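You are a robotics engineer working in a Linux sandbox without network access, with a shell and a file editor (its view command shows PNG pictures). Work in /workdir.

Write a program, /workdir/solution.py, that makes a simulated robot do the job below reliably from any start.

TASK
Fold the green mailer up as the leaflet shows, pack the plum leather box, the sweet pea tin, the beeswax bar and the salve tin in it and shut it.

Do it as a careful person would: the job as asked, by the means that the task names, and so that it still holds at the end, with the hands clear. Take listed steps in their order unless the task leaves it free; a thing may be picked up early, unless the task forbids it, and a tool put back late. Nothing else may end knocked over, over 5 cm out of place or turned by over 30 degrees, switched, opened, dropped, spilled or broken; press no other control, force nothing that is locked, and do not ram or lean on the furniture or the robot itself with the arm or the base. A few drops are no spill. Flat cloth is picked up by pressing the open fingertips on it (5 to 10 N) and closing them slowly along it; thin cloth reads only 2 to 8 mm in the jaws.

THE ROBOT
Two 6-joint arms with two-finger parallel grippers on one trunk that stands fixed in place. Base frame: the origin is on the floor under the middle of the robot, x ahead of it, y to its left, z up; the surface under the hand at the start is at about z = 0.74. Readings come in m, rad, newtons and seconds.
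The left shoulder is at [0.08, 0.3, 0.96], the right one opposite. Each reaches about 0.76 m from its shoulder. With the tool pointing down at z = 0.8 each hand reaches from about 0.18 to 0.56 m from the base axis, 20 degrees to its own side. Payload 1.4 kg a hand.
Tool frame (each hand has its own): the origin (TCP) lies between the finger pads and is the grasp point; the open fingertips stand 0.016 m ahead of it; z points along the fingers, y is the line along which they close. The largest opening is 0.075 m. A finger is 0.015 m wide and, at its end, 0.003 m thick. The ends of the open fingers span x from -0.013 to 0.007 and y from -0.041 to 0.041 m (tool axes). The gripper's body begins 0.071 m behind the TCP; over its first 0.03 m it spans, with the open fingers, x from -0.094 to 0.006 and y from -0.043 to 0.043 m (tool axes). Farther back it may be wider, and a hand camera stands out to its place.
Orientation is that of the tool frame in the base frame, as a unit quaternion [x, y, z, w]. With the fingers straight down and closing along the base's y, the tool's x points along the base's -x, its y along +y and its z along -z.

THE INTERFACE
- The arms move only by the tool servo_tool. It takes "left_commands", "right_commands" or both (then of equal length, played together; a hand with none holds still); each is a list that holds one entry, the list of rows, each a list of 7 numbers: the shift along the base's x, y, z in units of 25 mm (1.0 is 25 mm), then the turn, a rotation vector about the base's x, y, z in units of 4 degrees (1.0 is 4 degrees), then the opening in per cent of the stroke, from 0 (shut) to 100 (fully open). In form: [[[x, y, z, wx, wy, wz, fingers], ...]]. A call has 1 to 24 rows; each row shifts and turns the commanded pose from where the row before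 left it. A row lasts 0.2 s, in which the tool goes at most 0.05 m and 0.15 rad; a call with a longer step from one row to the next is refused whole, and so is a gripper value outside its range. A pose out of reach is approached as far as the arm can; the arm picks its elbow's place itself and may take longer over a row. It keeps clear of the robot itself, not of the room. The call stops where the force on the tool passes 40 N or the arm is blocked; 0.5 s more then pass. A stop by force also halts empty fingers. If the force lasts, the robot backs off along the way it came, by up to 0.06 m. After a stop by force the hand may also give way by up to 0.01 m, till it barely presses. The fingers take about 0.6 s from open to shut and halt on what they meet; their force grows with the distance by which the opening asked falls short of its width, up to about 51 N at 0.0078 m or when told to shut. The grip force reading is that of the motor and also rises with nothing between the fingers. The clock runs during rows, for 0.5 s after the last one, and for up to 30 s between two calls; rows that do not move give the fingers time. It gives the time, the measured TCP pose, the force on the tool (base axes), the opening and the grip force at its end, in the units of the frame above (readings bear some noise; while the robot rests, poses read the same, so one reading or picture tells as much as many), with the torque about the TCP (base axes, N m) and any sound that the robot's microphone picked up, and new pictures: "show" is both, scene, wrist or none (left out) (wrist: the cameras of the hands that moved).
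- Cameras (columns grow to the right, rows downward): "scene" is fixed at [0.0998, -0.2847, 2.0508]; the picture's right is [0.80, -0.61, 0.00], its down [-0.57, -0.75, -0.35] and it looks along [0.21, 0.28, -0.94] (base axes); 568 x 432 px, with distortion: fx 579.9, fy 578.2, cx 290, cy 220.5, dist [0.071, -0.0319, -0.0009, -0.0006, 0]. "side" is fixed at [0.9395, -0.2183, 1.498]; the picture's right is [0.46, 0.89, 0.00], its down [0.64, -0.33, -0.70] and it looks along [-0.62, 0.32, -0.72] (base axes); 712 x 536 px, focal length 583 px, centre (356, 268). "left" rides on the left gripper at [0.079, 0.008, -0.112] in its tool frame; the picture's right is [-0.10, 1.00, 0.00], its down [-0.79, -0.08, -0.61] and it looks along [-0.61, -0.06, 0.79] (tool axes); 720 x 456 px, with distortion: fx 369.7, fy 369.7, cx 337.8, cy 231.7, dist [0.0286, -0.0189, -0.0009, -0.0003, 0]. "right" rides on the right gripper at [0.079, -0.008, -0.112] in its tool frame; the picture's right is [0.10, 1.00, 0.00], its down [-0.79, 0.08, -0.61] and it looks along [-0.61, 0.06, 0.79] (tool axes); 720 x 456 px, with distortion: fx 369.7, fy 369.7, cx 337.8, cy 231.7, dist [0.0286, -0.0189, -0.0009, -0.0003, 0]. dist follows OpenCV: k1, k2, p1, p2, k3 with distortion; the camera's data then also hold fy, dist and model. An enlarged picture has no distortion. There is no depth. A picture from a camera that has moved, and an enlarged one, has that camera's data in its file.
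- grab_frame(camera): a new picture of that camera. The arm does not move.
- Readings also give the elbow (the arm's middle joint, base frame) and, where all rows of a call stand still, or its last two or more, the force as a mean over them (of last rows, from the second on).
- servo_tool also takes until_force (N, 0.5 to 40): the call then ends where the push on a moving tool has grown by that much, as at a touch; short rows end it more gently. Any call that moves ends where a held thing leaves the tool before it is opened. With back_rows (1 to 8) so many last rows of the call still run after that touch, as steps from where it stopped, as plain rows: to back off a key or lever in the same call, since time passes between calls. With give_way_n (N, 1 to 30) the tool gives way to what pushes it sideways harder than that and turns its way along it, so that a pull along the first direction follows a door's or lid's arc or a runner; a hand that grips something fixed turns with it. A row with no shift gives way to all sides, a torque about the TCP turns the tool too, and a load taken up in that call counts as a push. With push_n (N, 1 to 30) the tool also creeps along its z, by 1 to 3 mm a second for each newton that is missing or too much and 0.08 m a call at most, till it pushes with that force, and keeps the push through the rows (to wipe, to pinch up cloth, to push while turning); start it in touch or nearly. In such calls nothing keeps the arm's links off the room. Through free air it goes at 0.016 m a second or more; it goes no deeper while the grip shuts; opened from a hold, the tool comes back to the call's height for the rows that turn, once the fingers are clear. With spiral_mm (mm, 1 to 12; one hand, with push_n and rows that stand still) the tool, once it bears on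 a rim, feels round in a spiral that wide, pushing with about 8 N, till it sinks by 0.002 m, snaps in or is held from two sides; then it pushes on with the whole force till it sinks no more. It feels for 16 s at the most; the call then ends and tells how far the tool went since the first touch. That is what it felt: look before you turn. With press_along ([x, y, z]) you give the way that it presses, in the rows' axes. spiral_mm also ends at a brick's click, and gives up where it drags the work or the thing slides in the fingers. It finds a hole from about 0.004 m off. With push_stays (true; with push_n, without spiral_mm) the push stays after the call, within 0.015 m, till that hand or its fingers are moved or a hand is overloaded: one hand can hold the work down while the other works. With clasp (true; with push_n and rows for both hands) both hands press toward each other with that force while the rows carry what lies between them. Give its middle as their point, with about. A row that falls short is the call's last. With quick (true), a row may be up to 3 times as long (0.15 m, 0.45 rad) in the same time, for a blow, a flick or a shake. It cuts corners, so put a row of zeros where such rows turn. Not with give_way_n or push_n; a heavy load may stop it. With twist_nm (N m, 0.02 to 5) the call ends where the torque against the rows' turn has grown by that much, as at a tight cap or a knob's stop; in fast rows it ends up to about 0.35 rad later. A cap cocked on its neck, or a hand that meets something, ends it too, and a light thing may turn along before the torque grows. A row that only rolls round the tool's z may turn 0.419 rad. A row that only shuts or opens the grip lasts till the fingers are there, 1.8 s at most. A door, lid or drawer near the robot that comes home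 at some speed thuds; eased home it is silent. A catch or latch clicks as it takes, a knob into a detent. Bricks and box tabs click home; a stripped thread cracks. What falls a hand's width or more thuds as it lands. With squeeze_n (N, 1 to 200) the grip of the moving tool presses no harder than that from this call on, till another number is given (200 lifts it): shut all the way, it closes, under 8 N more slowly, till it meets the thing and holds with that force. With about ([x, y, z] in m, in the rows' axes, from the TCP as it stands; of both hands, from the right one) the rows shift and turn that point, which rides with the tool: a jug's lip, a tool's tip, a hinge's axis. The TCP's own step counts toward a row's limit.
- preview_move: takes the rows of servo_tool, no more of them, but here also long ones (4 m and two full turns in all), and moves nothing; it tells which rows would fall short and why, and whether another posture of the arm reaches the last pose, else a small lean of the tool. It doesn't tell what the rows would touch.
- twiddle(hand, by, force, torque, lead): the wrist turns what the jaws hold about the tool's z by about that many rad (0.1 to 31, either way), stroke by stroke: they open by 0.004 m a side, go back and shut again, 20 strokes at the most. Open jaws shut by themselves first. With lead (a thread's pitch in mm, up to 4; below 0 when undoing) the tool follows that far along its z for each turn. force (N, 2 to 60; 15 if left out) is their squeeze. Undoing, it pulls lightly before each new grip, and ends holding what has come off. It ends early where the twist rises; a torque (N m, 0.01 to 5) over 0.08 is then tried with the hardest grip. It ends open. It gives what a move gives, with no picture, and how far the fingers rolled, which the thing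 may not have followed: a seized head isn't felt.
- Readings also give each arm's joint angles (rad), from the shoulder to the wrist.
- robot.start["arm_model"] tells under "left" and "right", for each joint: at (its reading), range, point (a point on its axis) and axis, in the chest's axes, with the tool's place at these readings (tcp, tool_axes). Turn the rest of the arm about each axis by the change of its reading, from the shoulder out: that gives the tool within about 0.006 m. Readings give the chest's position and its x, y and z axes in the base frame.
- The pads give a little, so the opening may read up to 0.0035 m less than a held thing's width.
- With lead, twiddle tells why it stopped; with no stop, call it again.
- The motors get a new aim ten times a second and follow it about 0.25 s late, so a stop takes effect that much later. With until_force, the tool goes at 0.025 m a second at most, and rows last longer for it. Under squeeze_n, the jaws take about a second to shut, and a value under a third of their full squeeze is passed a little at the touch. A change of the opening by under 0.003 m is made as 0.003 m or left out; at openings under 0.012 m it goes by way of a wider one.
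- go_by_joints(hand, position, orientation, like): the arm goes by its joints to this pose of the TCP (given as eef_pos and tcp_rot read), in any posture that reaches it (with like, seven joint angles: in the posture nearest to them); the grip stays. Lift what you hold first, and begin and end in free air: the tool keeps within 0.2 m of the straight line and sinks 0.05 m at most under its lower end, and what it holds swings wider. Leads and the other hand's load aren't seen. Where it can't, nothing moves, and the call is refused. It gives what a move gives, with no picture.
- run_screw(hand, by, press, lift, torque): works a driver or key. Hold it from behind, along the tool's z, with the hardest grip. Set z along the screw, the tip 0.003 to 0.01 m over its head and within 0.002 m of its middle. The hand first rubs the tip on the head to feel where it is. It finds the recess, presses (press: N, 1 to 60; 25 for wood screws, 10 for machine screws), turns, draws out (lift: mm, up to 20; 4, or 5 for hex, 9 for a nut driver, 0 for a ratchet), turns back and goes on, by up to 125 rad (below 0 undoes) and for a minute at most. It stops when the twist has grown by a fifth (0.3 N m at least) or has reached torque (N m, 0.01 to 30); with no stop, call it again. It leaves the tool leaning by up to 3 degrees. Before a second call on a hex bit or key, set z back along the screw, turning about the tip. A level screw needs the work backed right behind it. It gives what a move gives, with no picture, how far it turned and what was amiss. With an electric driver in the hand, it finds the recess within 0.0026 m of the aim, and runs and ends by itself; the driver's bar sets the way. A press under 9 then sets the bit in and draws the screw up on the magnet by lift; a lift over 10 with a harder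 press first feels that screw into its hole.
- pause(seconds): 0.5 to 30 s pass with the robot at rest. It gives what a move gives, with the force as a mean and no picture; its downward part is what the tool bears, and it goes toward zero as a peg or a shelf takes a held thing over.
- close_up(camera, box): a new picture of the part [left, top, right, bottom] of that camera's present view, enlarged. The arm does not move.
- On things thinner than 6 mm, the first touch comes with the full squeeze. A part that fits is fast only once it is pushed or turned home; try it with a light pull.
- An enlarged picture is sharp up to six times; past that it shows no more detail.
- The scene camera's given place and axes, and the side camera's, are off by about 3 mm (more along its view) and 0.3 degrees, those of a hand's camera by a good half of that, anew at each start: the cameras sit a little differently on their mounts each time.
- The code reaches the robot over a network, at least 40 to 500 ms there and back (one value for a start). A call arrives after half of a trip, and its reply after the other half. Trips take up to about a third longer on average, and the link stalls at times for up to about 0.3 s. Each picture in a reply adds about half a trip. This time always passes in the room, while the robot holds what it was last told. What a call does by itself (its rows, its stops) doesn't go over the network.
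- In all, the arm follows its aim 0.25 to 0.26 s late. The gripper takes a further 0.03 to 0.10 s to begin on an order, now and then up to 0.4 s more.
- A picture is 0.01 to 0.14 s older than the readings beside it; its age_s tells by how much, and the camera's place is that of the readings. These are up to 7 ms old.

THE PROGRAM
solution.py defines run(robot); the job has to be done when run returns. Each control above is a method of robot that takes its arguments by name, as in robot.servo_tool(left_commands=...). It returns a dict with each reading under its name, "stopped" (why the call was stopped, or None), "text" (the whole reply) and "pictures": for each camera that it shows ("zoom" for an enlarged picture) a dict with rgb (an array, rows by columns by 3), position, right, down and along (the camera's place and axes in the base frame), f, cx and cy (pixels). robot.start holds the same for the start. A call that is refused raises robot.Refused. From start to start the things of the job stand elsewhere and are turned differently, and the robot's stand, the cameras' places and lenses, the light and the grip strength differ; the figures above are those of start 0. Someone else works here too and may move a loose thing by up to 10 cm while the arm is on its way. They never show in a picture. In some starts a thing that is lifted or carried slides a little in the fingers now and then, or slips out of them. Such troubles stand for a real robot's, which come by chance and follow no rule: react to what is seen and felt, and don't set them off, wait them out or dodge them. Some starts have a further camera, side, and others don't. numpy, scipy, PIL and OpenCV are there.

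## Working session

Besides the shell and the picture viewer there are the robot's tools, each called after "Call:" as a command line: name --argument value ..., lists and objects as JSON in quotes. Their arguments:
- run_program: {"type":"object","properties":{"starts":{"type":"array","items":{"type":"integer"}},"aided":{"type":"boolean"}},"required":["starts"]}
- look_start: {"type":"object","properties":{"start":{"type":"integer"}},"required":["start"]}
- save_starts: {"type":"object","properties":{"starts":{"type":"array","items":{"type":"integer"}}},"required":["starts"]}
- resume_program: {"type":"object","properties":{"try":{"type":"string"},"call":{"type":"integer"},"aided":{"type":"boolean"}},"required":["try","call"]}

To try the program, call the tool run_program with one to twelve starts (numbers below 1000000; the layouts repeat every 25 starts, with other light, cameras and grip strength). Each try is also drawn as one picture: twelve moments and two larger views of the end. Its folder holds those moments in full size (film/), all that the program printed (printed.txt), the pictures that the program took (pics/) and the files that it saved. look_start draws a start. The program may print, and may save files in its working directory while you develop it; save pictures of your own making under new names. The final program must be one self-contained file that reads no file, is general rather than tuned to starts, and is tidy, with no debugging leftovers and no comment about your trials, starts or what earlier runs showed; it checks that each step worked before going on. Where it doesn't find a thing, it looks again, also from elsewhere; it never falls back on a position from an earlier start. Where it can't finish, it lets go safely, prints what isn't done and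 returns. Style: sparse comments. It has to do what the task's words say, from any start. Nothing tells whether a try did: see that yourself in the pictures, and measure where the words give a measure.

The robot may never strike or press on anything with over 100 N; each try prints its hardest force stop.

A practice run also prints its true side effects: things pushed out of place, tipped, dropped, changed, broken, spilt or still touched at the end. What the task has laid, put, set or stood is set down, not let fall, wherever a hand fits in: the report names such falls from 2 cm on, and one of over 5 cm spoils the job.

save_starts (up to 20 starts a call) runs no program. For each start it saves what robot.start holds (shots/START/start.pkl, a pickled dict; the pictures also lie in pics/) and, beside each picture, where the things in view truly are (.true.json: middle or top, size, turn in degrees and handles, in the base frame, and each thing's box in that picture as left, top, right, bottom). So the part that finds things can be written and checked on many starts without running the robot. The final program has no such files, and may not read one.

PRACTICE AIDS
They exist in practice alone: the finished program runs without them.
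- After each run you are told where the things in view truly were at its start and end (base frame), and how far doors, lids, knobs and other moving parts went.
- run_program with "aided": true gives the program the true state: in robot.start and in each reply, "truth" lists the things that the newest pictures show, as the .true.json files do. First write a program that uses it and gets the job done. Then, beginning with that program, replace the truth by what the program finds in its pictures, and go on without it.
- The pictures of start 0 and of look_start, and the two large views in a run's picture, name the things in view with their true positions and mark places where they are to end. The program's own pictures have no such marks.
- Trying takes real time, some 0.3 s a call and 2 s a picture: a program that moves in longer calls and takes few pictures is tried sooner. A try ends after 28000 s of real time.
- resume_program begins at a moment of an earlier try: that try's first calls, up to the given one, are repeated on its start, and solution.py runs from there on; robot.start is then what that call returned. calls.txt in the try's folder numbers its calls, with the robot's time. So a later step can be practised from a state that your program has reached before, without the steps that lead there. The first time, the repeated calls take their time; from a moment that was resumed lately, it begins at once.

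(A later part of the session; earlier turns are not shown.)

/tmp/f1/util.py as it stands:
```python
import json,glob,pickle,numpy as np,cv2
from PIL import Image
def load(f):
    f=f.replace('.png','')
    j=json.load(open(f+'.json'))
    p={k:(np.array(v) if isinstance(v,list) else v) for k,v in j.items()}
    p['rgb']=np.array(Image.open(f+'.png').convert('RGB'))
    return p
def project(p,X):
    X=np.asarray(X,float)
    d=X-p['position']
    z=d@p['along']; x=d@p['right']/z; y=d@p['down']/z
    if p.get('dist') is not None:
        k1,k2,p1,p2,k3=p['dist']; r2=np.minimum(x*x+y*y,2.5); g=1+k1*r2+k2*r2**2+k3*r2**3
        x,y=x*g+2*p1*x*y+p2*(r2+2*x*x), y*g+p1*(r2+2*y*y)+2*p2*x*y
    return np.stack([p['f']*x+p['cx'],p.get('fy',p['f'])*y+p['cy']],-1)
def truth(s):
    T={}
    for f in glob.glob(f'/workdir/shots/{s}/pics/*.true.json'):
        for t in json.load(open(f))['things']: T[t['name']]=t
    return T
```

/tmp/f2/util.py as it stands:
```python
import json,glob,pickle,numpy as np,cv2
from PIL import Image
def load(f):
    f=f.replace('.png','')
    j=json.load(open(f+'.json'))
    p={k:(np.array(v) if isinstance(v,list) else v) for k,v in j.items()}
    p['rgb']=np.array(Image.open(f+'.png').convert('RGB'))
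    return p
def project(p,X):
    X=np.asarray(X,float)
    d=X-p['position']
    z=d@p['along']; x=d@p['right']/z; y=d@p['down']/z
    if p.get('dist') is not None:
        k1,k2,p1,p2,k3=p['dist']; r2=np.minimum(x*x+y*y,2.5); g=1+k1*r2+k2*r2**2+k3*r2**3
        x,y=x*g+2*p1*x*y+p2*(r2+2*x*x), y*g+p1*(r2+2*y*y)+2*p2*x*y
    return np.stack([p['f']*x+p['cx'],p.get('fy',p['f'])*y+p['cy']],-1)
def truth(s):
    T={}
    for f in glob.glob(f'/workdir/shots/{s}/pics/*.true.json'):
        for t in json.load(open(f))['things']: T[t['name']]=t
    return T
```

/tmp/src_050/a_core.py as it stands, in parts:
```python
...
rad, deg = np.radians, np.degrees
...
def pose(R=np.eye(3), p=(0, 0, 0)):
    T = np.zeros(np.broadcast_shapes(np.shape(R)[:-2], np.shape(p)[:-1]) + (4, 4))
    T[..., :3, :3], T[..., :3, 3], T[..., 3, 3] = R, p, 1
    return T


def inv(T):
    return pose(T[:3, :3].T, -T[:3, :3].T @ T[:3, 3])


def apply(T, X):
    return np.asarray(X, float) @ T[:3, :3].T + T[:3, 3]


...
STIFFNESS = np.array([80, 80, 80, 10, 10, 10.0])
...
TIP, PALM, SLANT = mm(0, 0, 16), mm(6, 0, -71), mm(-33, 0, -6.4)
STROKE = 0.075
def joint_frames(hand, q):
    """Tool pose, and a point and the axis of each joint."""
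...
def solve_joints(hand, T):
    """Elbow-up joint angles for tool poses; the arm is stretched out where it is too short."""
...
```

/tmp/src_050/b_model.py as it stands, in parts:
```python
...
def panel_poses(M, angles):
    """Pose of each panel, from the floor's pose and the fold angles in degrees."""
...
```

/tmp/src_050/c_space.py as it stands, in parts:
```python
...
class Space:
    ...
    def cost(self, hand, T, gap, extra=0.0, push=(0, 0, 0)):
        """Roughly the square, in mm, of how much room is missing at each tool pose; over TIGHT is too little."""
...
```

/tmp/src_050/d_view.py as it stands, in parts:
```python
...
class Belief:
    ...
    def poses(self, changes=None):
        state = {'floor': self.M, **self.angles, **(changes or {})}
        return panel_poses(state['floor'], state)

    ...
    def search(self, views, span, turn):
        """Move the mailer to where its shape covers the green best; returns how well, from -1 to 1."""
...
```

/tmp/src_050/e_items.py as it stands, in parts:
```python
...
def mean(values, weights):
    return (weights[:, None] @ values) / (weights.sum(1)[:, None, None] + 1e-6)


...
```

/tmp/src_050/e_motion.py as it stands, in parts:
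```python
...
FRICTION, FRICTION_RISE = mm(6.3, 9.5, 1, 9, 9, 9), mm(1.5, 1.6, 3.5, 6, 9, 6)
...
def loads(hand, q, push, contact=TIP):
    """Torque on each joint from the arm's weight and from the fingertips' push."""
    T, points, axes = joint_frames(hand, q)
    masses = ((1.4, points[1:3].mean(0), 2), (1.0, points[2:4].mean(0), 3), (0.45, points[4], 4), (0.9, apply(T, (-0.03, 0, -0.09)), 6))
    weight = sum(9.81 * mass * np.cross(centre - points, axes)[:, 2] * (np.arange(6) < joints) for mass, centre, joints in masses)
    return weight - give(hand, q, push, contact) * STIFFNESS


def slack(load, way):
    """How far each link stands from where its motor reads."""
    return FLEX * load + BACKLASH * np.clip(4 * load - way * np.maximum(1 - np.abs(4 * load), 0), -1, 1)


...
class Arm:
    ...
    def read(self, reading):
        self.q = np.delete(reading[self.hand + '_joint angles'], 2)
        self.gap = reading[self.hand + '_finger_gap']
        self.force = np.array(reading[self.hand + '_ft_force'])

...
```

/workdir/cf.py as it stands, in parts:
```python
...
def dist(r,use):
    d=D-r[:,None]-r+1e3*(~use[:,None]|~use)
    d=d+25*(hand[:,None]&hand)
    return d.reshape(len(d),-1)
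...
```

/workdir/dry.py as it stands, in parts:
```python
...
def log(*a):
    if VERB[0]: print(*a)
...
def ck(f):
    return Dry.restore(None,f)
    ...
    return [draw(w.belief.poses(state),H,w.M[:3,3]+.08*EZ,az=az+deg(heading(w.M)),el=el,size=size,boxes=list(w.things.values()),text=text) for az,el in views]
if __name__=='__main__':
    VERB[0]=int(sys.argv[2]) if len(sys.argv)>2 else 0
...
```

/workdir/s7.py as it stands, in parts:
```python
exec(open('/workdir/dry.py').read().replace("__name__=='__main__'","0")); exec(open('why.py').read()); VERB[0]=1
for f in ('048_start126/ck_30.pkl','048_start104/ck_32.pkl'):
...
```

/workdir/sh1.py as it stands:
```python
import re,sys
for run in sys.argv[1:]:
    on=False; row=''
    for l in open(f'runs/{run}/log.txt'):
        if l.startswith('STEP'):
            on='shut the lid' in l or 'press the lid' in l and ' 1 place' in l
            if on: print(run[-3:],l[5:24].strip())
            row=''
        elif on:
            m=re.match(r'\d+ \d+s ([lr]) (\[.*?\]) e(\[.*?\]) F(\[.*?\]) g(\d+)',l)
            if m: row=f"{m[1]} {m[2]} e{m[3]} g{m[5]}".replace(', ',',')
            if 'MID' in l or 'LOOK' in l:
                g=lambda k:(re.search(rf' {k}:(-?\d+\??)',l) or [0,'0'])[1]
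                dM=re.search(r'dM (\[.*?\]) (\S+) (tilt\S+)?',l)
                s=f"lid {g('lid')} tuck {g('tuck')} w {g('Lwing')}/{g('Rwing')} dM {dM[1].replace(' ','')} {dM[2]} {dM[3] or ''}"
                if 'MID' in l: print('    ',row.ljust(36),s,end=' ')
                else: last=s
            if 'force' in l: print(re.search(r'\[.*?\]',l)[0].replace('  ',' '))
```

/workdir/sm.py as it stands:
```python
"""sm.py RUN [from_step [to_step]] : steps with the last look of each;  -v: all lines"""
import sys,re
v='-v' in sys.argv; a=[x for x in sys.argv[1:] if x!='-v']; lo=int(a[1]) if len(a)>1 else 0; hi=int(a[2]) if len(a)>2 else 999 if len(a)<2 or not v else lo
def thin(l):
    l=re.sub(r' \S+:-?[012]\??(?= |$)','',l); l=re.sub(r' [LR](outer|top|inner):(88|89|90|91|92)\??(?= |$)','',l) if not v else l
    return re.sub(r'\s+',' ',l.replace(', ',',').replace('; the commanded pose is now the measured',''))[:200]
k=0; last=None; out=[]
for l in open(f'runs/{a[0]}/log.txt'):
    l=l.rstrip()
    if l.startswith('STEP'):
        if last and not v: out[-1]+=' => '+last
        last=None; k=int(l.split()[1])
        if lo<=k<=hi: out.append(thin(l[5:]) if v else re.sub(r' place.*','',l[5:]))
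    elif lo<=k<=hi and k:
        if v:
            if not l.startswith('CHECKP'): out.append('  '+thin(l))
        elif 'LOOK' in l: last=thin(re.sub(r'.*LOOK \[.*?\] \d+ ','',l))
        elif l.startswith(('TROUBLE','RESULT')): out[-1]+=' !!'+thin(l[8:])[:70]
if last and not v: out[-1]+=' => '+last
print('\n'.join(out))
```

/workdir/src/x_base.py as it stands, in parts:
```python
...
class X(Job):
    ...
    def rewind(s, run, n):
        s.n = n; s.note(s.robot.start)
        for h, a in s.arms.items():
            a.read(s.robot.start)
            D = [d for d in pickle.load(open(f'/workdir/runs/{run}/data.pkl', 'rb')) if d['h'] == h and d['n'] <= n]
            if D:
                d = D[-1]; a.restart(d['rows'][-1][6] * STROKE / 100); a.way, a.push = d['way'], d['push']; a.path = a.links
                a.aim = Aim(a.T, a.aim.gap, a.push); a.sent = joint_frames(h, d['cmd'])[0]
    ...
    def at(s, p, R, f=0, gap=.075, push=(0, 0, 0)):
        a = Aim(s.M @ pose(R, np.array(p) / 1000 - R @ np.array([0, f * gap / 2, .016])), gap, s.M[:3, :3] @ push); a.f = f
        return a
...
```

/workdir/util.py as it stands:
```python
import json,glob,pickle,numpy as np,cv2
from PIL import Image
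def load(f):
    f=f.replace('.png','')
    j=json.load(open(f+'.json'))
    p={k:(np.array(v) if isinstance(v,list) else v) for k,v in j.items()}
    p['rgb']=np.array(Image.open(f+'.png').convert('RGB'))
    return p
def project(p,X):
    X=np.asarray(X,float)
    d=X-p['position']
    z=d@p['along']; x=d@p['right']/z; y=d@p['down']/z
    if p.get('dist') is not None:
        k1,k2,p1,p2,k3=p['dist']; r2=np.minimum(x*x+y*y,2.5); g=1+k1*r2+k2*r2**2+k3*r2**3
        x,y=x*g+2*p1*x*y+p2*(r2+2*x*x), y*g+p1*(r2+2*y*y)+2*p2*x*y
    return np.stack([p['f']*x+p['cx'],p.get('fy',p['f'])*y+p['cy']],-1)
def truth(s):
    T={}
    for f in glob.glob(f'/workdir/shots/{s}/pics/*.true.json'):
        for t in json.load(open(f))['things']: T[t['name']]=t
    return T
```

```bash
cd /workdir; python3 sh1.py 048_start* 2>&1 | cut -c1-130 | head -60; python3 sh1.py 050_start217 050_start223 | cut -c1-130
```

```text
Traceback (most recent call last):
  File "/workdir/sh1.py", line 4, in <module>
    for l in open(f'runs/{run}/log.txt'):
             ~~~~^^^^^^^^^^^^^^^^^^^^^^^
FileNotFoundError: [Errno 2] No such file or directory: 'runs/048_start*/log.txt'
217 27 shut the lid 1 p
     l [-29,-26,129] e[0,0,-1] g72        lid 46 tuck 86 w 84?/97 dM [0.1,-1.1] -0.4  [ 1.8 -0.2 -2.2]
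     l [-26,-24,120] e[2,1,-2] g61        lid 49 tuck 103 w 84?/97 dM [0.1,-1.1] -0.4  [ 2.9 -0.1 -2. ]
     l [-21,-24,117] e[4,3,-1] g58        lid 50 tuck 114 w 84?/97 dM [0.1,-1.1] -0.4  [ 3.7 -0.8 -3.1]
     l [-25,-25,108] e[1,3,-4] g53        lid 54 tuck 115 w 84?/97 dM [0.1,-1.1] -0.4  [ 4. -0.6 -3.1]
     l [-28,-25,88] e[0,4,-3] g57         lid 64 tuck 115 w 84?/97 dM [0.1,-1.1] -0.4  [ 4.7 -0.9 -3.9]
     l [-49,-25,75] e[5,0,-4] g70         lid 81 tuck 67 w 84?/97 dM [-3.9,-1.1] -0.4  [-0.8 -0.6 -4. ]
217 28 shut the lid 2 p
     l [-32,-27,123] e[2,-1,-7] g72       lid 52 tuck 76 w 84?/97 dM [3.5,-0.3] 0.3  [ 1.7 0.3 -0.8]
     l [-27,-26,119] e[4,-1,-4] g62       lid 56 tuck 94 w 84?/97 dM [3.5,-0.3] 0.3  [ 2.7 -0.1 -2. ]
     l [-28,-26,115] e[4,-1,-5] g57       lid 58 tuck 100 w 84?/97 dM [3.5,-0.3] 0.3  [ 2.8 0.4 -1.2]
     l [-29,-26,109] e[2,-1,-7] g54       lid 60 tuck 104 w 84?/97 dM [3.5,-0.3] 0.3  [ 3.2 0.4 -1.2]
     l [-31,-26,89] e[1,-1,-5] g57        lid 71 tuck 105 w 84?/97 dM [3.5,0.7] 0.3  [ 3.  0.5 -1.3]
     l [-56,-21,74] e[3,5,-5] g70         lid 83 tuck 96 w 84?/97 dM [-3.5,-1.3] -0.7  [-0.7 -0.9 -3.4]
217 29 press the lid ho
     l [-31,22,67] e[1,-3,-4] g30         lid 91 tuck 89 w 89/97 dM [-1.1,-0.6] 0.4  223 35 shut the lid 1 p
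     r [-29,23,128] e[1,-3,-2] g72        lid 44 tuck 89 w 90/91? dM [-3.7,0.9] 0.9  [ 1.7 0.4 -1.8]
     r [-27,21,119] e[0,-4,-4] g63        lid 49 tuck 102 w 90/91? dM [-2.7,0.8] 0.9  [ 2.9 0.4 -1.8]
     r [-22,22,117] e[2,-7,-2] g57        lid 50 tuck 115 w 90/91? dM [-2.7,0.8] 0.9  [ 3.5 0.9 -2.1]
     r [-19,23,111] e[5,-9,-3] g53        lid 48 tuck 123 w 90/91? dM [-2.7,0.8] 0.9  [ 2.5 0.8 -2.4]
     r [-20,26,95] e[9,-8,4] g57          lid 54 tuck 127 w 90/91? dM [-2.7,0.8] 0.9  [ 2.7 1.3 -4.5]
     r [-21,26,91] e[12,-8,5] g57         lid 56 tuck 127 w 90/91? dM [-2.7,0.8] 0.9  [ 1.8 1.2 -4.3]
     r [-37,26,92] e[16,0,13] g70         lid 62 tuck 103 w 90/91? dM [-10.7,1.1] -0.1  [-1.  1.8 -8.8]
223 36 shut the lid 2 p
     r [-22,25,124] e[2,-1,-6] g72        lid 42 tuck 97 w 90/91 dM [-2.5,-0.7] -0.1  [ 1.2 -0.4 0.3]
     r [-13,26,120] e[8,0,-2] g62         lid 48 tuck 103 w 90/91? dM [12.5,-0.5] -1.1  [ 1.4 -0.2 -1.2]
     r [-15,26,117] e[9,0,-1] g56         lid 51 tuck 107 w 90/91? dM [12.5,-0.5] -1.1  [ 2.1 -0. -2.1]
     r [-17,25,112] e[8,0,-1] g54         lid 54 tuck 108 w 90/91? dM [12.5,-0.5] -1.1  [ 2. -0.2 -2. ]
     r [-18,25,93] e[9,-2,4] g57          lid 62 tuck 111 w 90/91? dM [12.5,-0.5] -1.1  [ 2.4 0.4 -3.7]
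     r [-48,22,75] e[1,-3,-4] g69         lid 82 tuck 73 w 90/91? dM [0.5,-0.8] 0.9  [-0.6 0.4 -2.7]
223 37 shut the lid 3 p
     r [-20,23,124] e[1,-3,-5] g69        lid 49 tuck 82 w 90/91? dM [9.9,0.1] -0.3  [ 1.7 -0.1 -0.4]
     r [-14,23,116] e[4,-3,-5] g60        lid 54 tuck 100 w 90/91? dM [11.9,-0.0] -1.3  [ 1.7 -0.1 -0.6]
     r [-14,23,115] e[4,-5,-5] g58        lid 55 tuck 106 w 90/91? dM [11.9,-0.0] -1.3  [ 2.5 0.3 -1.2]
     r [-16,23,108] e[1,-7,-7] g55        lid 59 tuck 108 w 90/91? dM [11.9,-0.0] -1.3  [ 2.5 0.2 -0.9]
     r [-18,23,87] e[0,-9,-6] g58         lid 69 tuck 110 w 90/91? dM [11.9,-0.0] -1.3  [ 2.6 0.5 -1.3]
     r [-44,21,74] e[1,-4,-4] g69         lid 82 tuck 97 w 90/91? dM [2.8,-0.4] 0.7  [-0.9 0.2 -1.7]
223 38 press the lid ho
     r [-33,-24,66] e[-1,1,-5] g30        lid 91 tuck 89 w 90/91 dM [-3.8,-0.5] 0.5  
```

```bash
cd /workdir; grep -lE "STEP.*(shut|crease the lid|fold the lid)" runs/048*/log.txt runs/043*/log.txt; for r in 048_start104 048_start126; do python3 sm.py $r 30 40 | sed -E 's/ ?[LR](be|fe|inner|outer|top):[-0-9?()]+//g' | cut -c1-170; done; python3 sh1.py 048_start104 048_start126 | cut -c1-130 | head -50; ls /tmp/src_0*
```

```text
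runs/048_start104/log.txt
runs/048_start126/log.txt
runs/043_start102/log.txt
runs/043_start112/log.txt
runs/043_start114/log.txt
runs/043_start119/log.txt
30 fold the tuck 1 => 898s dM [-1.6,-5.5] -0.0 back:89 front:89 lid:-8?(-1) tuck:54
31 fold the left wing 1 => 924s dM [-2.1,-5.2] 0.4 Lwing:94 back:89? front:89 lid:-7?(-0) tuck:55?
32 fold the right wing 1 => 975s dM [-1.5,-5.5] -0.2 Lwing:94 Rwing:95 back:89? front:90 lid:-6(-0) tuck:55
33 crease the lid 1 => 1023s dM [-2.0,-5.2] -0.0 Lwing:94? Rwing:95 back:91 front:91 lid:54 tuck:48
34 shut the lid 1 => 1068s dM [-1.7,-5.6] 0.2 Lwing:94 Rwing:95 back:91 front:91 lid:55 tuck:47
35 shut the lid 2 => 1126s dM [-2.2,-5.6] -0.4 Lwing:94 Rwing:95 back:91 front:91 lid:55 tuck:47
36 shut the lid 3 => 1183s dM [-2.3,-5.3] -0.7 Lwing:94 Rwing:95 back:91 front:91 lid:55 tuck:47
37 shut the lid 4 => 1241s dM [-2.1,-5.1] 0.2 Lwing:94 Rwing:95 back:91 front:91 lid:56 tuck:47
38 shut the lid 5
30 fold the tuck 1 => 716s dM [-0.1,-1.9] -0.6 back:89 front:89 lid:-6(-1) tuck:49
31 fold the left wing 1 => 740s dM [0.5,-2.8] 0.2 Lwing:90 back:89? front:89 lid:-6(-1) tuck:49
32 fold the right wing 1 => 781s dM [0.7,-2.9] -0.4 Lwing:89 Rwing:89 back:89? front:89 lid:-6(0) tuck:49
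33 crease the lid 1 => 827s dM [0.3,-2.2] -0.5 Lwing:89 Rwing:89? back:91 front:91 lid:53 tuck:46
34 shut the lid 1 => 863s dM [0.5,-2.5] -0.5 Lwing:89 Rwing:89(85) back:91 front:91 lid:55 tuck:45
35 shut the lid 2 => 911s dM [0.6,-2.9] -0.4 Lwing:89 Rwing:89(86) back:91 front:91 lid:55 tuck:45
36 shut the lid 3 => 959s dM [0.1,-2.3] -0.5 Lwing:89(87) Rwing:89(85) back:91 front:91 lid:55 tuck:45
37 shut the lid 4 => 1008s dM [0.5,-2.7] -0.5 Lwing:89(87) Rwing:89(71) back:91 front:91 lid:55 tuck:45
38 shut the lid 5 !!hut the lid => 1055s dM [0.5,-2.1] -0.2 Lwing:89(87) Rwing:89(71) back:91 front:91 lid:55 tuck:46
104 34 shut the lid 1 p
     l [-34,-36,134] e[0,4,-2] g56        lid 56 tuck 59 w 94?/95 dM [-2.1,-5.5] -0.0  [ 1.9 -0.7 -1.7]
     l [-37,-37,128] e[-4,4,-1] g49       lid 63 tuck 64 w 94?/95 dM [-2.1,-5.5] -0.0  [ 3.5 -0.2 -1.3]
     l [-42,-37,120] e[-13,7,-6] g43      lid 67 tuck 74 w 94?/95 dM [-1.1,-5.5] -0.0  [ 5.9 -0.8 -2.1]
     l [-41,-36,116] e[-22,10,-10] g41    lid 68 tuck 84 w 94?/95 dM [-1.1,-4.5] -1.0  [ 7.7 -1.1 -2.1]
     l [-48,-36,86] e[-28,13,-16] g44     lid 82 tuck 76 w 94?/95 dM [-1.1,-4.5] -1.0  [ 9.2 -1.8 -2.7]
     l [-60,-36,72] e[0,4,2] g70          lid 86 tuck 53 w 94?/95 dM [-1.1,-4.5] -1.0  [ 0. -1. -3.4]
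     l [-59,-38,73] e[1,2,3] g70          lid 87 tuck 46 w 94?/95 dM [-1.1,-4.5] -1.0       l [-60,-40,161] e[0,0,1] g70         l
     r [-33,23,132] e[1,-3,-4] g56        lid 58 tuck 60 w 94/95? dM [-1.3,-5.2] -0.8  [ 1.7 0.5 -0.9]
     r [-37,22,124] e[-4,-3,-5] g48       lid 66 tuck 64 w 94/95? dM [-1.3,-5.2] 0.2 tilt1 [ 3.3 -0.1 -0.2]
     r [-37,23,122] e[-9,-5,-7] g43       lid 69 tuck 74 w 94/95? dM [-1.3,-5.2] 0.2 tilt3 [ 5.  0.4 -0.8]
     r [-38,22,118] e[-17,-7,-10] g41     lid 71 tuck 81 w 94/95? dM [-1.3,-5.2] 0.2 tilt3 [ 6.7 0.6 -1.3]
     r [-46,23,88] e[-23,-9,-14] g44      lid 84 tuck 73 w 94/95? dM [-1.3,-5.2] 0.2  [ 8.3 1.3 -1.8]
     r [-59,22,73] e[0,-3,3] g70          lid 87 tuck 51 w 94/95? dM [-1.3,-5.2] 0.2  [ 0.5 1.2 -4.7]
     r [-58,25,74] e[1,0,4] g70           lid 87 tuck 44 w 94/95? dM [-1.3,-5.2] 0.2       r [-57,25,159] e[2,-1,-1] g70        li
     r [-33,20,131] e[0,-5,-5] g56        lid 59 tuck 59 w 94/95? dM [-1.6,-5.2] -0.5  [1.4 0.2 0.2]
     r [-37,21,124] e[-4,-4,-5] g49       lid 66 tuck 63 w 94/95? dM [-1.6,-5.2] -0.5 tilt1 [ 3.3 0.1 -0.3]
     r [-38,21,122] e[-10,-8,-7] g44      lid 69 tuck 71 w 94/95? dM [-1.6,-5.2] -0.5 tilt2 [ 5.4 0.9 -1.6]
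     r [-38,21,116] e[-18,-11,-13] g41    lid 71 tuck 81 w 94/95? dM [-1.6,-5.2] -0.5 tilt2 [ 6.6 0.9 -0.6]
     r [-45,22,89] e[-23,-13,-16] g45     lid 84 tuck 72 w 94/95? dM [-1.6,-5.2] -0.5  [ 8.2 1.7 -2. ]
     r [-58,21,73] e[1,-4,3] g70          lid 87 tuck 52 w 94/95? dM [-1.6,-4.2] -0.5  [ 0.2 1.1 -4.1]
     r [-58,24,74] e[1,-2,4] g70          lid 87 tuck 44 w 94/95? dM [-1.6,-4.2] -0.5       r [-57,25,160] e[2,-1,-1] g70        l
     l [-34,-36,131] e[0,4,-4] g57        lid 57 tuck 60 w 94?/95 dM [-0.2,-7.1] 0.5  [ 1.5 -0.2 0. ]
     l [-37,-36,126] e[-4,4,-3] g49       lid 63 tuck 65 w 94?/95 dM [-0.2,-6.1] 0.5  [ 3.7 -0.2 -1.1]
     l [-39,-37,123] e[-12,6,-5] g45      lid 65 tuck 75 w 94?/95 dM [-0.2,-6.1] 0.5  [ 5.9 -0.9 -2.3]
     l [-39,-37,118] e[-19,9,-7] g43      lid 65 tuck 86 w 94?/95 dM [-0.2,-6.1] -0.5  [ 7.9 -1.5 -3.2]
     l [-47,-37,84] e[-26,11,-15] g46     lid 82 tuck 78 w 94?/95 dM [-0.2,-6.1] -0.5  [ 9. -1.8 -3. ]
     l [-60,-35,72] e[0,5,2] g70          lid 86 tuck 53 w 94?/95 dM [-0.2,-6.1] 0.5  [-0.1 -0.9 -3.1]
     l [-58,-37,73] e[1,3,3] g70          lid 87 tuck 44 w 94?/95 dM [-0.2,-6.1] 0.5       l [-59,-40,164] e[1,0,3] g70         li
126 34 shut the lid 1 p
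     r [-34,22,131] e[0,-4,-4] g56        lid 57 tuck 58 w 89/89? dM [0.4,-1.5] -0.5  [1.6 0.1 0.2]
     r [-37,21,126] e[-4,-4,-3] g50       lid 62 tuck 66 w 89/89? dM [0.4,-2.5] 0.5  [ 3.5 0.4 -1. ]
     r [-36,20,121] e[-8,-8,-5] g45       lid 67 tuck 75 w 89/89? dM [0.4,-2.5] 0.5 tilt3 [ 4.9 0.9 -1.5]
     r [-34,20,121] e[-12,-13,-5] g42     lid 67 tuck 84 w 89/89? dM [1.4,-3.5] 1.5 tilt4 [ 6.4 1.7 -2.1]
     r [-46,19,86] e[-18,-18,-11] g45     lid 82 tuck 78 w 89/89? dM [1.4,-3.5] 1.5  [ 8.1 2.6 -3.2]
     r [-60,23,70] e[0,-3,1] g70          lid 87 tuck 52 w 89/89? dM [1.4,-2.5] 0.5  [ 0.1 0.8 -3.9]
     r [-59,26,70] e[1,0,1] g70           lid 87 tuck 44 w 89/89? dM [1.4,-2.5] 0.5       r [-59,25,160] e[1,-1,0] g70         lid
     l [-34,-39,132] e[-1,2,-4] g56       lid 58 tuck 58 w 89?/89 dM [1.4,-2.4] -0.4  [ 1.8 -0.3 -0.9]
     l [-39,-40,127] e[-5,1,-2] g48       lid 65 tuck 61 w 89?/89 dM [0.4,-3.4] 0.6 tilt1 [ 3.9 -0.3 -2.2]
     l [-41,-40,122] e[-14,1,-4] g45      lid 67 tuck 72 w 89?/89 dM [0.4,-3.4] 0.6 tilt1 [ 6.1 -0.2 -2.6]
     l [-40,-40,118] e[-21,1,-7] g41      lid 68 tuck 86 w 89?/89 dM [0.4,-3.4] 0.6 tilt1 [ 7.7 0. -2.3]
     l [-48,-40,87] e[-28,2,-13] g44      lid 83 tuck 75 w 89?/89 dM [0.4,-3.4] 0.6  [ 9.4 -0.6 -3.5]
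     l [-61,-36,71] e[-1,4,1] g70         lid 87 tuck 51 w 89?/89 dM [0.4,-2.4] 0.6  [-0.3 -0.7 -2.4]
     l [-59,-39,73] e[1,1,3] g70          lid 87 tuck 44 w 89?/89 dM [0.4,-2.4] 0.6       l [-59,-42,162] e[1,-2,2] g70        lid
     r [-32,36,132] e[1,-4,-4] g56        lid 58 tuck 55 w 89/89? dM [0.6,-2.6] -0.3  [ 1.8 0.6 -1.1]
     r [-37,37,124] e[-4,-3,-5] g48       lid 67 tuck 56 w 89/89? dM [-0.4,-1.5] -0.3  [ 3.5 0. -0.6]
     r [-39,36,122] e[-12,-6,-8] g43      lid 69 tuck 61 w 89/89? dM [-0.4,-1.5] -0.3 tilt2 [ 5.2 0.2 -0.9]
     r [-41,37,115] e[-22,-9,-14] g41     lid 71 tuck 69 w 89/89? dM [-0.4,-1.5] -0.3 tilt2 [ 7.5 0.9 -1.3]
     r [-46,36,84] e[-28,-12,-21] g44     lid 85 tuck 67 w 89/89? dM [-0.4,-1.5] -0.3  [ 8.3 1.1 -0.8]
     r [-60,36,71] e[-1,-4,1] g70         lid 87 tuck 51 w 89/89? dM [-0.4,-1.5] -0.3  [ 0.4 1.3 -3.9]
/tmp/src_041:
a_core.py
b_model.py
c_space.py
d_view.py
e_motion.py
f_sight.py
g_work.py
h_lid.py
i_pack.py
k_job.py
x_base.py

/tmp/src_042:
a_core.py
b_model.py
c_space.py
d_view.py
e_items.py
e_motion.py
f_sight.py
g_work.py
h_lid.py
i_pack.py
k_job.py
x_base.py

/tmp/src_043:
a_core.py
b_model.py
c_space.py
d_view.py
e_items.py
e_motion.py
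f_sight.py
g_work.py
h_lid.py
i_pack.py
k_job.py
x_base.py

/tmp/src_048:
a_core.py
b_model.py
c_space.py
d_view.py
e_items.py
e_motion.py
f_sight.py
g_work.py
h_lid.py
i_pack.py
k_job.py
x_base.py
z_run.txt

/tmp/src_050:
a_core.py
b_model.py
c_space.py
d_view.py
e_items.py
e_motion.py
f_sight.py
g_work.py
h_lid.py
i_pack.py
k_job.py
x_base.py
z_run.txt
```

```bash
cd /workdir; cat > vsim.py <<'E'
"""Vectorised planar model of one hand, the lid and the tuck."""
exec(open('/workdir/dry.py').read().replace("__name__=='__main__'","0"))
def dot(a,b): return a.real*b.real+a.imag*b.imag
class Worlds:
    def __init__(s,hand,belief,M,q,gap,ang,top,P):
        """P: dict of arrays (N,): mu, pad, mc, ka, kb, dx, dz, creep, ff(N,6), band"""
        s.hand,s.belief,s.P=hand,belief,P; s.N=N=len(P['mu']); s.off=inv(M)
        s.x=np.tile(np.r_[q,0,0,gap],(N,1)); s.x[:,6:8]=rad(np.asarray(ang,float)); s.top=np.broadcast_to(np.asarray(top,float),(N,2)).copy()
        s.qc=s.x[:,:6].copy(); s.gap=np.full(N,gap); s.last=np.zeros((N,9)); s.f0=np.zeros((N,9)); s.mem=np.zeros((12,N)); s.slack=np.zeros(6)
        s.k=np.c_[P['ka']*.195,P['kb']*.184]; s.Fmin=np.zeros(N); s.Fmax=np.zeros(N); s.rim=np.zeros(N)
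    def tool(s): return s.off@s.belief.tool(s.hand,s.x[:,:6]+s.slack)
    def solve(s,qc,gap,dt):
        P,N,x0=s.P,s.N,s.x
        T,points,axes=joint_frames(s.hand,x0[:,:6]); Tt=s.tool(); B=Tt[0]@inv(T[0])
        points=points@B[:3,:3].T+B[:3,3]; axes=axes@B[:3,:3].T
        fr=np.c_[(FRICTION+FRICTION_RISE*np.abs(loads(s.hand,x0[0,:6],np.zeros(3))))*STIFFNESS*P['ff'],P['band'][:,None]*s.k,np.full(N,.001)]
        low=-.006*np.clip(Tt[:,2,0]/.1,-1,1); front=-np.sign(Tt[0,0,1]); F=[]
        for j in (front,-front):
            ends=[]
            for z in (.0145,-.06):
                p=np.einsum('nij,nj->ni',Tt[:,:3],np.c_[low,j*(x0[:,8]/2+.0015),np.full(N,z),np.ones(N)]); J=np.cross(axes,p[:,None]-points)
                ends.append((p[:,0]+P['dx']+1j*(p[:,2]+P['dz']),np.c_[J[...,0]+1j*J[...,2],np.zeros((N,2)),j*(Tt[:,0,1]+1j*Tt[:,2,1])/2]))
            F.append(ends)
        Z=np.zeros((N,9),complex); one=np.ones(N); wall=[(one*complex(-.0668,.0677),Z),(one*complex(-.0668,0),Z)]; H=one*complex(.0653,.0691)
        d=s.last*.7; kf=fr/.0004; mem=s.mem*np.exp(-dt*P['creep']); I=np.arange(9)
        for it in range(14):
            x=x0+d; L=x[:,6]+.017; E=H+.1293j*np.exp(1j*L); Q=E+.0601j*np.exp(1j*(L+x[:,7]))
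            JE=Z.copy(); JE[:,6]=1j*(E-H); JQ=Z.copy(); JQ[:,6]=1j*(Q-H); JQ[:,7]=1j*(Q-E)
            lid,tuck=[(H,Z),(E,JE)],[(E,JE),(Q,JQ)]
            f,r=[[(p+np.einsum('ni,ni->n',J,d),J) for p,J in ends] for ends in F]
            diag=np.zeros((N,9)); g=np.zeros((N,9))
            g[:,:6]=STIFFNESS*(qc-x[:,:6]); diag[:,:6]=STIFFNESS; g[:,8]=2e4*(gap-x[:,8]); diag[:,8]=2e4
            a=deg(x[:,6:8]); top=np.maximum(s.top,a); rest=.58*(top-12); y=s.k*(.75+top/400)*.87
            g[:,6:8]-=y*(a-rest)/(top-rest); diag[:,6:8]+=np.where(a<s.top,y/(top-rest)*57.3,.03)
            g[:,6]+=P['grav']*np.sin(L)
            tr=s.f0+kf*d; ff=np.clip(tr,-fr,fr); g-=ff; diag+=np.where(tr==ff,kf,kf*fr/np.abs(tr+1e-12)*.5)
            over=x[:,6]-rad(90); g[:,6]-=50*np.maximum(over,0); diag[:,6]+=50*(over>0)
            K=np.zeros((N,9,9)); K[:,I,I]=diag; new=np.zeros_like(mem); s.Nf=np.zeros_like(mem); s.at=np.zeros_like(mem); net=np.zeros(N,complex)
            tests=[(f[0],tuck,'mu',-1),(r[0],lid,'mu',-1),(f[0],lid,'mu',-1),(r[0],tuck,'mu',-1),(lid[1],f,'pad',1),(lid[1],r,'pad',1),(tuck[1],f,'pad',1),(tuck[1],wall,'mc',0),(wall[0],tuck,'mc',0),(wall[0],f,'mc',1),(f[0],wall,'mc',-1)]
            for key,((p,Jp),((A,Ja),(b,Jb)),mu,sg) in enumerate(tests):
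                e=b-A; t=np.clip(dot(p-A,e)/dot(e,e),0,1); v=p-A-t*e; dist=np.abs(v); pen=.0029-dist
                w=np.nonzero(pen>-.0003)[0]
                if len(w):
                    pen,t,n=pen[w],t[w,None],v[w]/dist[w]; J=(Jp[w]-Ja[w]-t*(Jb[w]-Ja[w]))/n[:,None]; Jn,Jt=J.real,J.imag
                    Nf=np.maximum(pen,0)*P['kc']; tr=mem[key,w]+3000*np.einsum('ni,ni->n',Jt,d[w]); lim=P[mu][w]*Nf; ft=np.clip(tr,-lim,lim); new[key,w]=ft
                    ct=np.where(ft==tr,3000,3000*np.abs(ft/(tr+1e-12)))
                    g[w]+=Nf[:,None]*Jn-ft[:,None]*Jt
                    K[w]+=np.where(pen>0,P['kc'],400)[:,None,None]*Jn[:,:,None]*Jn[:,None]+ct[:,None,None]*Jt[:,:,None]*Jt[:,None]
                    s.Nf[key,w]=Nf; s.at[key,w]=t[:,0]*np.abs(e[w]); net[w]+=sg*n*(Nf-1j*ft)
            e=np.linalg.solve(K,g[...,None])[...,0]; big=np.abs(e).max(1); d=d+e*np.minimum(1,.003/(big+1e-12))[:,None]
            if np.quantile(big,.9)<4e-5: break
        s.x=x0+d; s.last=d; s.mem=new; s.f0=ff; s.top=np.maximum(s.top,deg(s.x[:,6:8])); s.Q=Q; s.net=net; s.ftip=f[0][0]; s.rtip=r[0][0]
        s.Fmin=np.minimum(s.Fmin,net.real-.3*net.imag); s.Fmax=np.maximum(s.Fmax,net.real+.3*net.imag)
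    def go(s,qc,gap,dt=.2):
        qc=np.broadcast_to(qc,(s.N,6)); n=max(1,int(np.ceil(max(np.median(np.abs(qc-s.qc).max(1))/.006,np.median(np.abs(gap-s.gap))/.003))))
        for k in range(1,n+1): s.solve(s.qc+(qc-s.qc)*k/n,s.gap+(gap-s.gap)*k/n,dt/n)
        s.qc,s.gap=qc,gap+0*s.gap
    def dwell(s,t=1.2):
        for _ in range(3): s.solve(s.qc,s.gap,t/3)
def prior(N,rng):
    return dict(mu=rng.uniform(.2,1.3,N),pad=rng.uniform(.5,1.6,N),mc=rng.uniform(.3,.6,N),ka=rng.uniform(.7,2.2,N),kb=rng.uniform(.6,1.6,N),dx=rng.normal(0,.0025,N),dz=rng.normal(0,.0025,N),
                creep=rng.choice([0,.5,2,6],N),ff=rng.uniform(.8,1.2,(N,6)),band=rng.uniform(.08,.15,N),grav=.02,kc=4000)
E
cat > vfit.py <<'E'
exec(open('/workdir/vsim.py').read())
import glob
def attempts(run):
    out=[]; cur=None; mx=[12,None]
    for l in open(f'runs/{run}/log.txt'):
        if l.startswith('STEP'):
            cur=dict(run=run,k=int(l.split()[1]),obs=[],calls=[],looks=[]) if 'shut the lid' in l else None
            if cur: out.append(cur)
        elif cur:
            m=re.match(r'(\d+) \d+s ([lr]) ',l)
            if m: n,h=int(m[1]),m[2]; cur['calls'].append(n)
            if 'MID' in l or 'LOOK' in l:
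                g=lambda k:float((re.search(rf' {k}:(-?\d+)',l) or [0,'0'])[1]); dM=eval(re.search(r'dM (\[.*?\])',l)[1])
                if 'MID' in l: cur['obs'].append((n,h,g('lid'),g('tuck'),dM[0],'tilt' in l))
                elif not cur['obs']: cur['start']=(cur['calls'][-1] if cur['calls'] else 0,g('lid'),g('tuck'),dM[0])
    return [a for a in out if a['obs']]
def replay(a,P,top=None,show=False):
    w=ck(f"{a['run']}/ck_{a['k']:02d}.pkl"); w2=ck(f"{a['run']}/ck_{a['k']+1:02d}.pkl") if os.path.exists(f"runs/{a['run']}/ck_{a['k']+1:02d}.pkl") else w
    hand={'l':'left','r':'right'}[a['obs'][0][1]]; D={d['n']:d for d in pickle.load(open(f"runs/{a['run']}/data.pkl",'rb')) if d['h']==hand}
    n0,lid,tuck,dM0=a['start']; obs={o[0]:o for o in a['obs'] if abs(o[4]-a['obs'][0][4])<2.5 and not o[5]}
    calls=[n for n in sorted(D) if n0<n<=max(obs)]; first=calls[0]
    M=w.trueM@pose(p=((a['obs'][0][4]-dM0)/1000,0,0))
    top=top or ((lid-3)/.58+12 if lid>5 else 12,tuck/.58+14)
    W=Worlds(hand,w.belief,M,D[first]['q'],D[first]['rows'][-1][6]*STROKE/100,(lid,tuck),top,P); W.qc=np.tile(D[first]['cmd'],(W.N,1))
    res=[]
    for n in calls[1:]:
        d=D[n]; T=joint_frames(hand,d['cmd'])[0]; poses=[]
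        for r in d['rows'][::-1]:
            poses.append((T,r[6]*STROKE/100)); T=pose(Rot.from_rotvec(-rad(4)*np.array(r[3:6])).as_matrix()@T[:3,:3],T[:3,3]-.025*np.array(r[:3]))
        s0,s1=W.slack,slack(loads(hand,d['q'],d['push']),d['way'])
        for i,(T,gap) in enumerate(poses[::-1]): W.slack=s0+(s1-s0)*(i+1)/len(poses); W.go(solve_joints(hand,T),gap)
        W.dwell()
        if n in obs:
            Tm=W.off@w.belief.tool(hand,d['q']+s1); Ts=W.tool(); e=(Ts[:,:3]@(*TIP,1)-Tm[:3]@(*TIP,1))*1000
            res.append(np.c_[deg(W.x[:,6:8])-obs[n][2:4],e[:,[0,2]]])
            if show: print(obs[n][2:4],deg(W.x[0,6:8]).round(),e[0,[0,2]].round(),'N',W.Nf[:,0].round(1),'at',(W.at[:2,0]*1000).round(),'ft',W.mem[:2,0].round(1),np.round(W.net[0],1))
    return np.array(res)
if __name__=='__main__':
    N=int(sys.argv[1]); out={}
    for spec in sys.argv[3:]:
        run,i=spec.split(':'); a=attempts(run)[int(i)]; t=time.time(); P=prior(N,np.random.default_rng(1))
        R=replay(a,P); cost=((R/(2,3,4,4))**2).mean((0,2)); out[spec]=cost; b=np.argsort(cost)[:N//50]
        print(spec,len(R),f'{time.time()-t:.0f}s best {cost[b[0]]:.2f} {cost[b[-1]]:.2f}',' '.join(f"{k} {np.mean(P[k][b])*(1000 if k[0]=='d' else 1):.2f}±{np.std(P[k][b])*(1000 if k[0]=='d' else 1):.2f}" for k in ('mu','pad','ka','kb','creep','dx','dz')),flush=True)
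        pickle.dump((P,out),open(sys.argv[2],'wb'))
E
export OMP_NUM_THREADS=1 OPENBLAS_NUM_THREADS=1; (timeout 550 python3 vfit.py 600 fa.pkl 050_start200:0 050_start201:0 050_start208:0 050_start213:0 050_start217:0 050_start217:1 > fa.txt 2>&1 &) ; timeout 550 python3 vfit.py 600 fb.pkl 050_start211:0 050_start205:0 050_start223:0 048_start104:0 048_start126:0 050_start223:2; cat fa.txt
```

```text
050_start211:0 8 21s best 11.53 16.22 mu 0.69±0.24 pad 0.98±0.33 ka 1.52±0.41 kb 1.20±0.26 creep 2.75±2.41 dx -0.04±2.12 dz -0.71±1.95
050_start205:0 7 13s best 2.50 4.97 mu 0.70±0.29 pad 0.93±0.30 ka 1.39±0.29 kb 1.17±0.20 creep 4.04±2.38 dx 1.76±2.34 dz -2.06±2.15
050_start223:0 6 12s best 0.80 1.16 mu 0.60±0.25 pad 1.09±0.35 ka 1.29±0.28 kb 1.18±0.16 creep 3.83±2.64 dx -0.77±2.15 dz -2.00±1.41
048_start104:0 8 15s best 0.85 1.68 mu 0.98±0.17 pad 0.97±0.26 ka 1.44±0.36 kb 1.28±0.26 creep 1.71±0.66 dx -0.25±2.19 dz -0.67±1.64
048_start126:0 6 13s best 0.63 1.16 mu 0.95±0.19 pad 1.24±0.26 ka 1.83±0.23 kb 1.35±0.24 creep 2.00±1.41 dx 0.16±2.20 dz 0.44±1.45
050_start223:2 5 6s best 0.16 0.50 mu 0.45±0.20 pad 1.02±0.32 ka 1.02±0.25 kb 1.43±0.08 creep 2.21±2.29 dx -2.10±1.62 dz -0.62±2.12
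050_start200:0 7 14s best 3.84 6.53 mu 0.64±0.31 pad 0.94±0.35 ka 1.28±0.24 kb 1.17±0.22 creep 3.42±2.65 dx 1.69±3.03 dz -0.24±1.81
050_start201:0 8 14s best 12.02 17.15 mu 1.02±0.16 pad 1.15±0.35 ka 1.89±0.22 kb 1.41±0.10 creep 2.25±1.82 dx 2.57±3.64 dz 0.18±2.01
050_start208:0 5 9s best 0.41 0.85 mu 0.73±0.25 pad 1.00±0.30 ka 1.04±0.19 kb 1.11±0.14 creep 5.04±2.15 dx 0.41±2.06 dz -1.17±1.78
050_start213:0 6 12s best 0.63 0.91 mu 0.75±0.36 pad 1.19±0.30 ka 1.48±0.31 kb 1.05±0.14 creep 3.88±2.16 dx 0.73±1.18 dz -1.10±1.57
050_start217:0 5 9s best 0.58 0.83 mu 0.94±0.20 pad 1.20±0.31 ka 0.98±0.19 kb 1.08±0.13 creep 1.25±2.14 dx 0.57±1.61 dz 0.67±1.88
050_start217:1 5 5s best 0.14 0.59 mu 0.45±0.15 pad 1.10±0.25 ka 0.97±0.24 kb 1.34±0.16 creep 2.12±2.36 dx 0.84±2.34 dz -1.61±2.76
```

```bash
cd /workdir; cat > t3.py <<'E'
exec(open('/workdir/vfit.py').read().replace("__name__=='__main__'","0"))
np.set_printoptions(suppress=True,precision=1,linewidth=220)
for spec in ('050_start211:0','050_start201:0'):
    run,i=spec.split(':'); a=attempts(run)[int(i)]
    P=prior(2,np.random.default_rng(1)); 
    for k,v in dict(mu=1,pad=1,ka=1.4,kb=1.2,creep=4,dx=0,dz=0).items(): P[k][:]=v
    replay(a,P,show=True)
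    w=ck(f"{run}/ck_{a['k']:02d}.pkl"); hand={'l':'left','r':'right'}[a['obs'][0][1]]; D={d['n']:d for d in pickle.load(open(f"runs/{run}/data.pkl",'rb')) if d['h']==hand}
    for n,h,lid,tuck,*_ in a['obs']:
        d=D[n]; T=inv(w.trueM)@w.belief.tool(hand,d['q']+slack(loads(hand,d['q'],d['push']),d['way'])); gap=d['rows'][-1][6]*STROKE/100
        Tc=inv(w.trueM)@w.belief.tool(hand,d['wanted']+slack(loads(hand,d['q'],d['push']),d['way']))
        j=-np.sign(T[0,1]); fr=panel_poses(np.eye(4),{'back':91,'lid':lid,'tuck':tuck})
        out=[]
        for jj,name in((j,'tuck'),(-j,'lid')):
            for x in(-.006,.006):
                p=apply(inv(fr[name])@T,(x,jj*gap/2,.016))*1000; out.append(f"{name} s={p[0]-263.5:.0f} n={p[2]:.1f}")
        print(n,lid,tuck,'lean',round(deg(np.arctan2(T[0,2],-T[2,2]))),'asked',round(deg(np.arctan2(Tc[0,2],-Tc[2,2]))),'roll',round(deg(np.arcsin(T[1,2]))),'yaw',round(deg(np.arcsin(T[1,1]))),out)
E
python3 t3.py
```

```text
(47.0, 86.0) [43. 87.] [6. 6.] N [2.7 0.  0.  0.  0.  0.  0.  0.  0.  0.  0.  0. ] at [49.  0.] ft [0.2 0. ] (1.6-2.1j)
(50.0, 102.0) [ 43. 104.] [6. 8.] N [3.6 0.  0.  0.  0.  0.  0.  0.  0.  0.  0.  0. ] at [52.  0.] ft [0.7 0. ] (2.7-2.5j)
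(51.0, 114.0) [ 42. 115.] [ 6. 10.] N [3.6 0.  0.  0.  0.  0.  0.  0.  0.  0.  0.  0. ] at [54.  0.] ft [1.2 0. ] (2.8-2.5j)
(50.0, 120.0) [ 42. 120.] [ 7. 12.] N [3.2 0.2 0.  0.  0.  0.  0.  0.  0.  0.  0.  0. ] at [57. 85.] ft [ 1.3 -0. ] (2.5-2.4j)
(47.0, 127.0) [ 54. 120.] [-6. -1.] N [1.8 0.5 0.  0.  0.  0.  1.4 0.  0.  0.  0.  0. ] at [59. 75.] ft [ 0.4 -0. ] (2.6-2j)
(49.0, 127.0) [ 57. 120.] [-7. -2.] N [1.7 2.8 0.  0.  0.  0.  1.2 0.  0.  0.  0.  0. ] at [59. 75.] ft [-0.1  0. ] (1.3-2.7j)
(51.0, 127.0) [ 59. 118.] [-7. -3.] N [2.2 4.  0.  0.  0.  0.  0.4 0.  0.  0.  0.  0. ] at [59. 75.] ft [-0.5  0.5] (0.4-2.7j)
(40.0, 110.0) [79. 98.] [-30. -27.] N [0.  3.  0.  0.  0.  0.  0.  1.6 0.  0.  0.  0. ] at [ 0. 79.] ft [0.  0.3] (-0.8-2.9j)
437 47.0 86.0 lean 0 asked 0 roll 10 yaw 0 ['tuck s=46 n=-3.4', 'tuck s=48 n=-2.0', 'lid s=-45 n=-0.0', 'lid s=-46 n=1.5']
439 50.0 102.0 lean 12 asked 12 roll 9 yaw 0 ['tuck s=45 n=-2.4', 'tuck s=46 n=-1.2', 'lid s=-45 n=-2.0', 'lid s=-46 n=-0.8']
441 51.0 114.0 lean 18 asked 18 roll 9 yaw 0 ['tuck s=45 n=-2.0', 'tuck s=46 n=-1.0', 'lid s=-47 n=-3.7', 'lid s=-48 n=-2.6']
443 50.0 120.0 lean 22 asked 22 roll 9 yaw 0 ['tuck s=52 n=-2.9', 'tuck s=53 n=-2.0', 'lid s=-48 n=1.4', 'lid s=-49 n=2.3']
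445 47.0 127.0 lean 32 asked 28 roll 9 yaw 1 ['tuck s=70 n=-1.8', 'tuck s=71 n=-0.8', 'lid s=-56 n=3.3', 'lid s=-58 n=4.0']
447 49.0 127.0 lean 33 asked 28 roll 10 yaw 1 ['tuck s=70 n=-1.7', 'tuck s=72 n=-0.7', 'lid s=-57 n=3.6', 'lid s=-58 n=4.5']
449 51.0 127.0 lean 35 asked 28 roll 11 yaw 2 ['tuck s=70 n=-2.7', 'tuck s=71 n=-1.7', 'lid s=-56 n=3.9', 'lid s=-58 n=4.8']
451 40.0 110.0 lean 18 asked 8 roll 10 yaw 1 ['tuck s=77 n=7.5', 'tuck s=79 n=9.0', 'lid s=-59 n=7.2', 'lid s=-61 n=8.2']
(43.0, 94.0) [39. 93.] [6. 4.] N [2.  0.1 0.  0.  0.  0.  0.  0.  0.  0.  0.  0. ] at [55. 84.] ft [0.4 0. ] (1-1.8j)
(46.0, 111.0) [ 39. 108.] [6. 6.] N [2.9 0.  0.  0.  0.  0.  0.  0.  0.  0.  0.  0. ] at [57.  0.] ft [0.9 0. ] (2-2.3j)
(48.0, 118.0) [ 40. 114.] [7. 9.] N [3.3 1.3 0.  0.  0.  0.  0.3 0.  0.  0.  0.  0. ] at [58. 88.] ft [ 0.1 -0. ] (2-2.7j)
(47.0, 125.0) [ 41. 119.] [ 6. 10.] N [3.4 2.1 0.  0.  0.  0.  0.3 0.  0.  0.  0.  0. ] at [58. 88.] ft [ 0.1 -0. ] (1.7-2.8j)
(48.0, 127.0) [ 55. 115.] [-7. -1.] N [3.  2.6 0.  0.  0.  0.  0.1 0.  0.  0.  0.  0. ] at [58. 81.] ft [ 0. -0.] (1.6-2.7j)
(50.0, 127.0) [ 60. 114.] [-7. -4.] N [2.9 3.8 0.  0.  0.  0.  0.  0.  0.  0.  0.  0. ] at [56. 80.] ft [-0.8  0.1] (1-2.8j)
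(52.0, 127.0) [ 63. 112.] [-8. -5.] N [2.9 4.2 0.  0.  0.  0.  0.  0.  0.  0.  0.  0. ] at [54. 79.] ft [-1.   0.1] (1-2.9j)
(38.0, 113.0) [78. 99.] [-31. -29.] N [0.  3.  0.  0.  0.  0.  0.  1.8 0.  0.  0.  0. ] at [ 0. 80.] ft [0.  0.4] (-1-2.9j)
482 43.0 94.0 lean 1 asked 0 roll -10 yaw 0 ['tuck s=51 n=-7.2', 'tuck s=53 n=-5.8', 'lid s=-44 n=1.6', 'lid s=-45 n=3.1']
484 46.0 111.0 lean 13 asked 12 roll -10 yaw 1 ['tuck s=48 n=-7.6', 'tuck s=50 n=-6.5', 'lid s=-43 n=-2.0', 'lid s=-45 n=-0.7']
486 48.0 118.0 lean 20 asked 18 roll -9 yaw 1 ['tuck s=49 n=-7.6', 'tuck s=51 n=-6.6', 'lid s=-43 n=-0.7', 'lid s=-45 n=0.3']
488 47.0 125.0 lean 25 asked 22 roll -9 yaw 1 ['tuck s=55 n=-8.7', 'tuck s=57 n=-7.9', 'lid s=-45 n=3.2', 'lid s=-46 n=4.2']
490 48.0 127.0 lean 33 asked 28 roll -9 yaw 2 ['tuck s=69 n=-5.8', 'tuck s=70 n=-5.0', 'lid s=-51 n=4.7', 'lid s=-53 n=5.6']
492 50.0 127.0 lean 35 asked 28 roll -10 yaw 2 ['tuck s=70 n=-6.9', 'tuck s=72 n=-6.0', 'lid s=-52 n=6.4', 'lid s=-54 n=7.4']
494 52.0 127.0 lean 36 asked 28 roll -10 yaw 2 ['tuck s=69 n=-6.6', 'tuck s=71 n=-5.8', 'lid s=-53 n=6.3', 'lid s=-55 n=7.3']
496 38.0 113.0 lean 19 asked 8 roll -10 yaw 2 ['tuck s=78 n=3.6', 'tuck s=80 n=4.9', 'lid s=-57 n=7.0', 'lid s=-59 n=8.0']
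```

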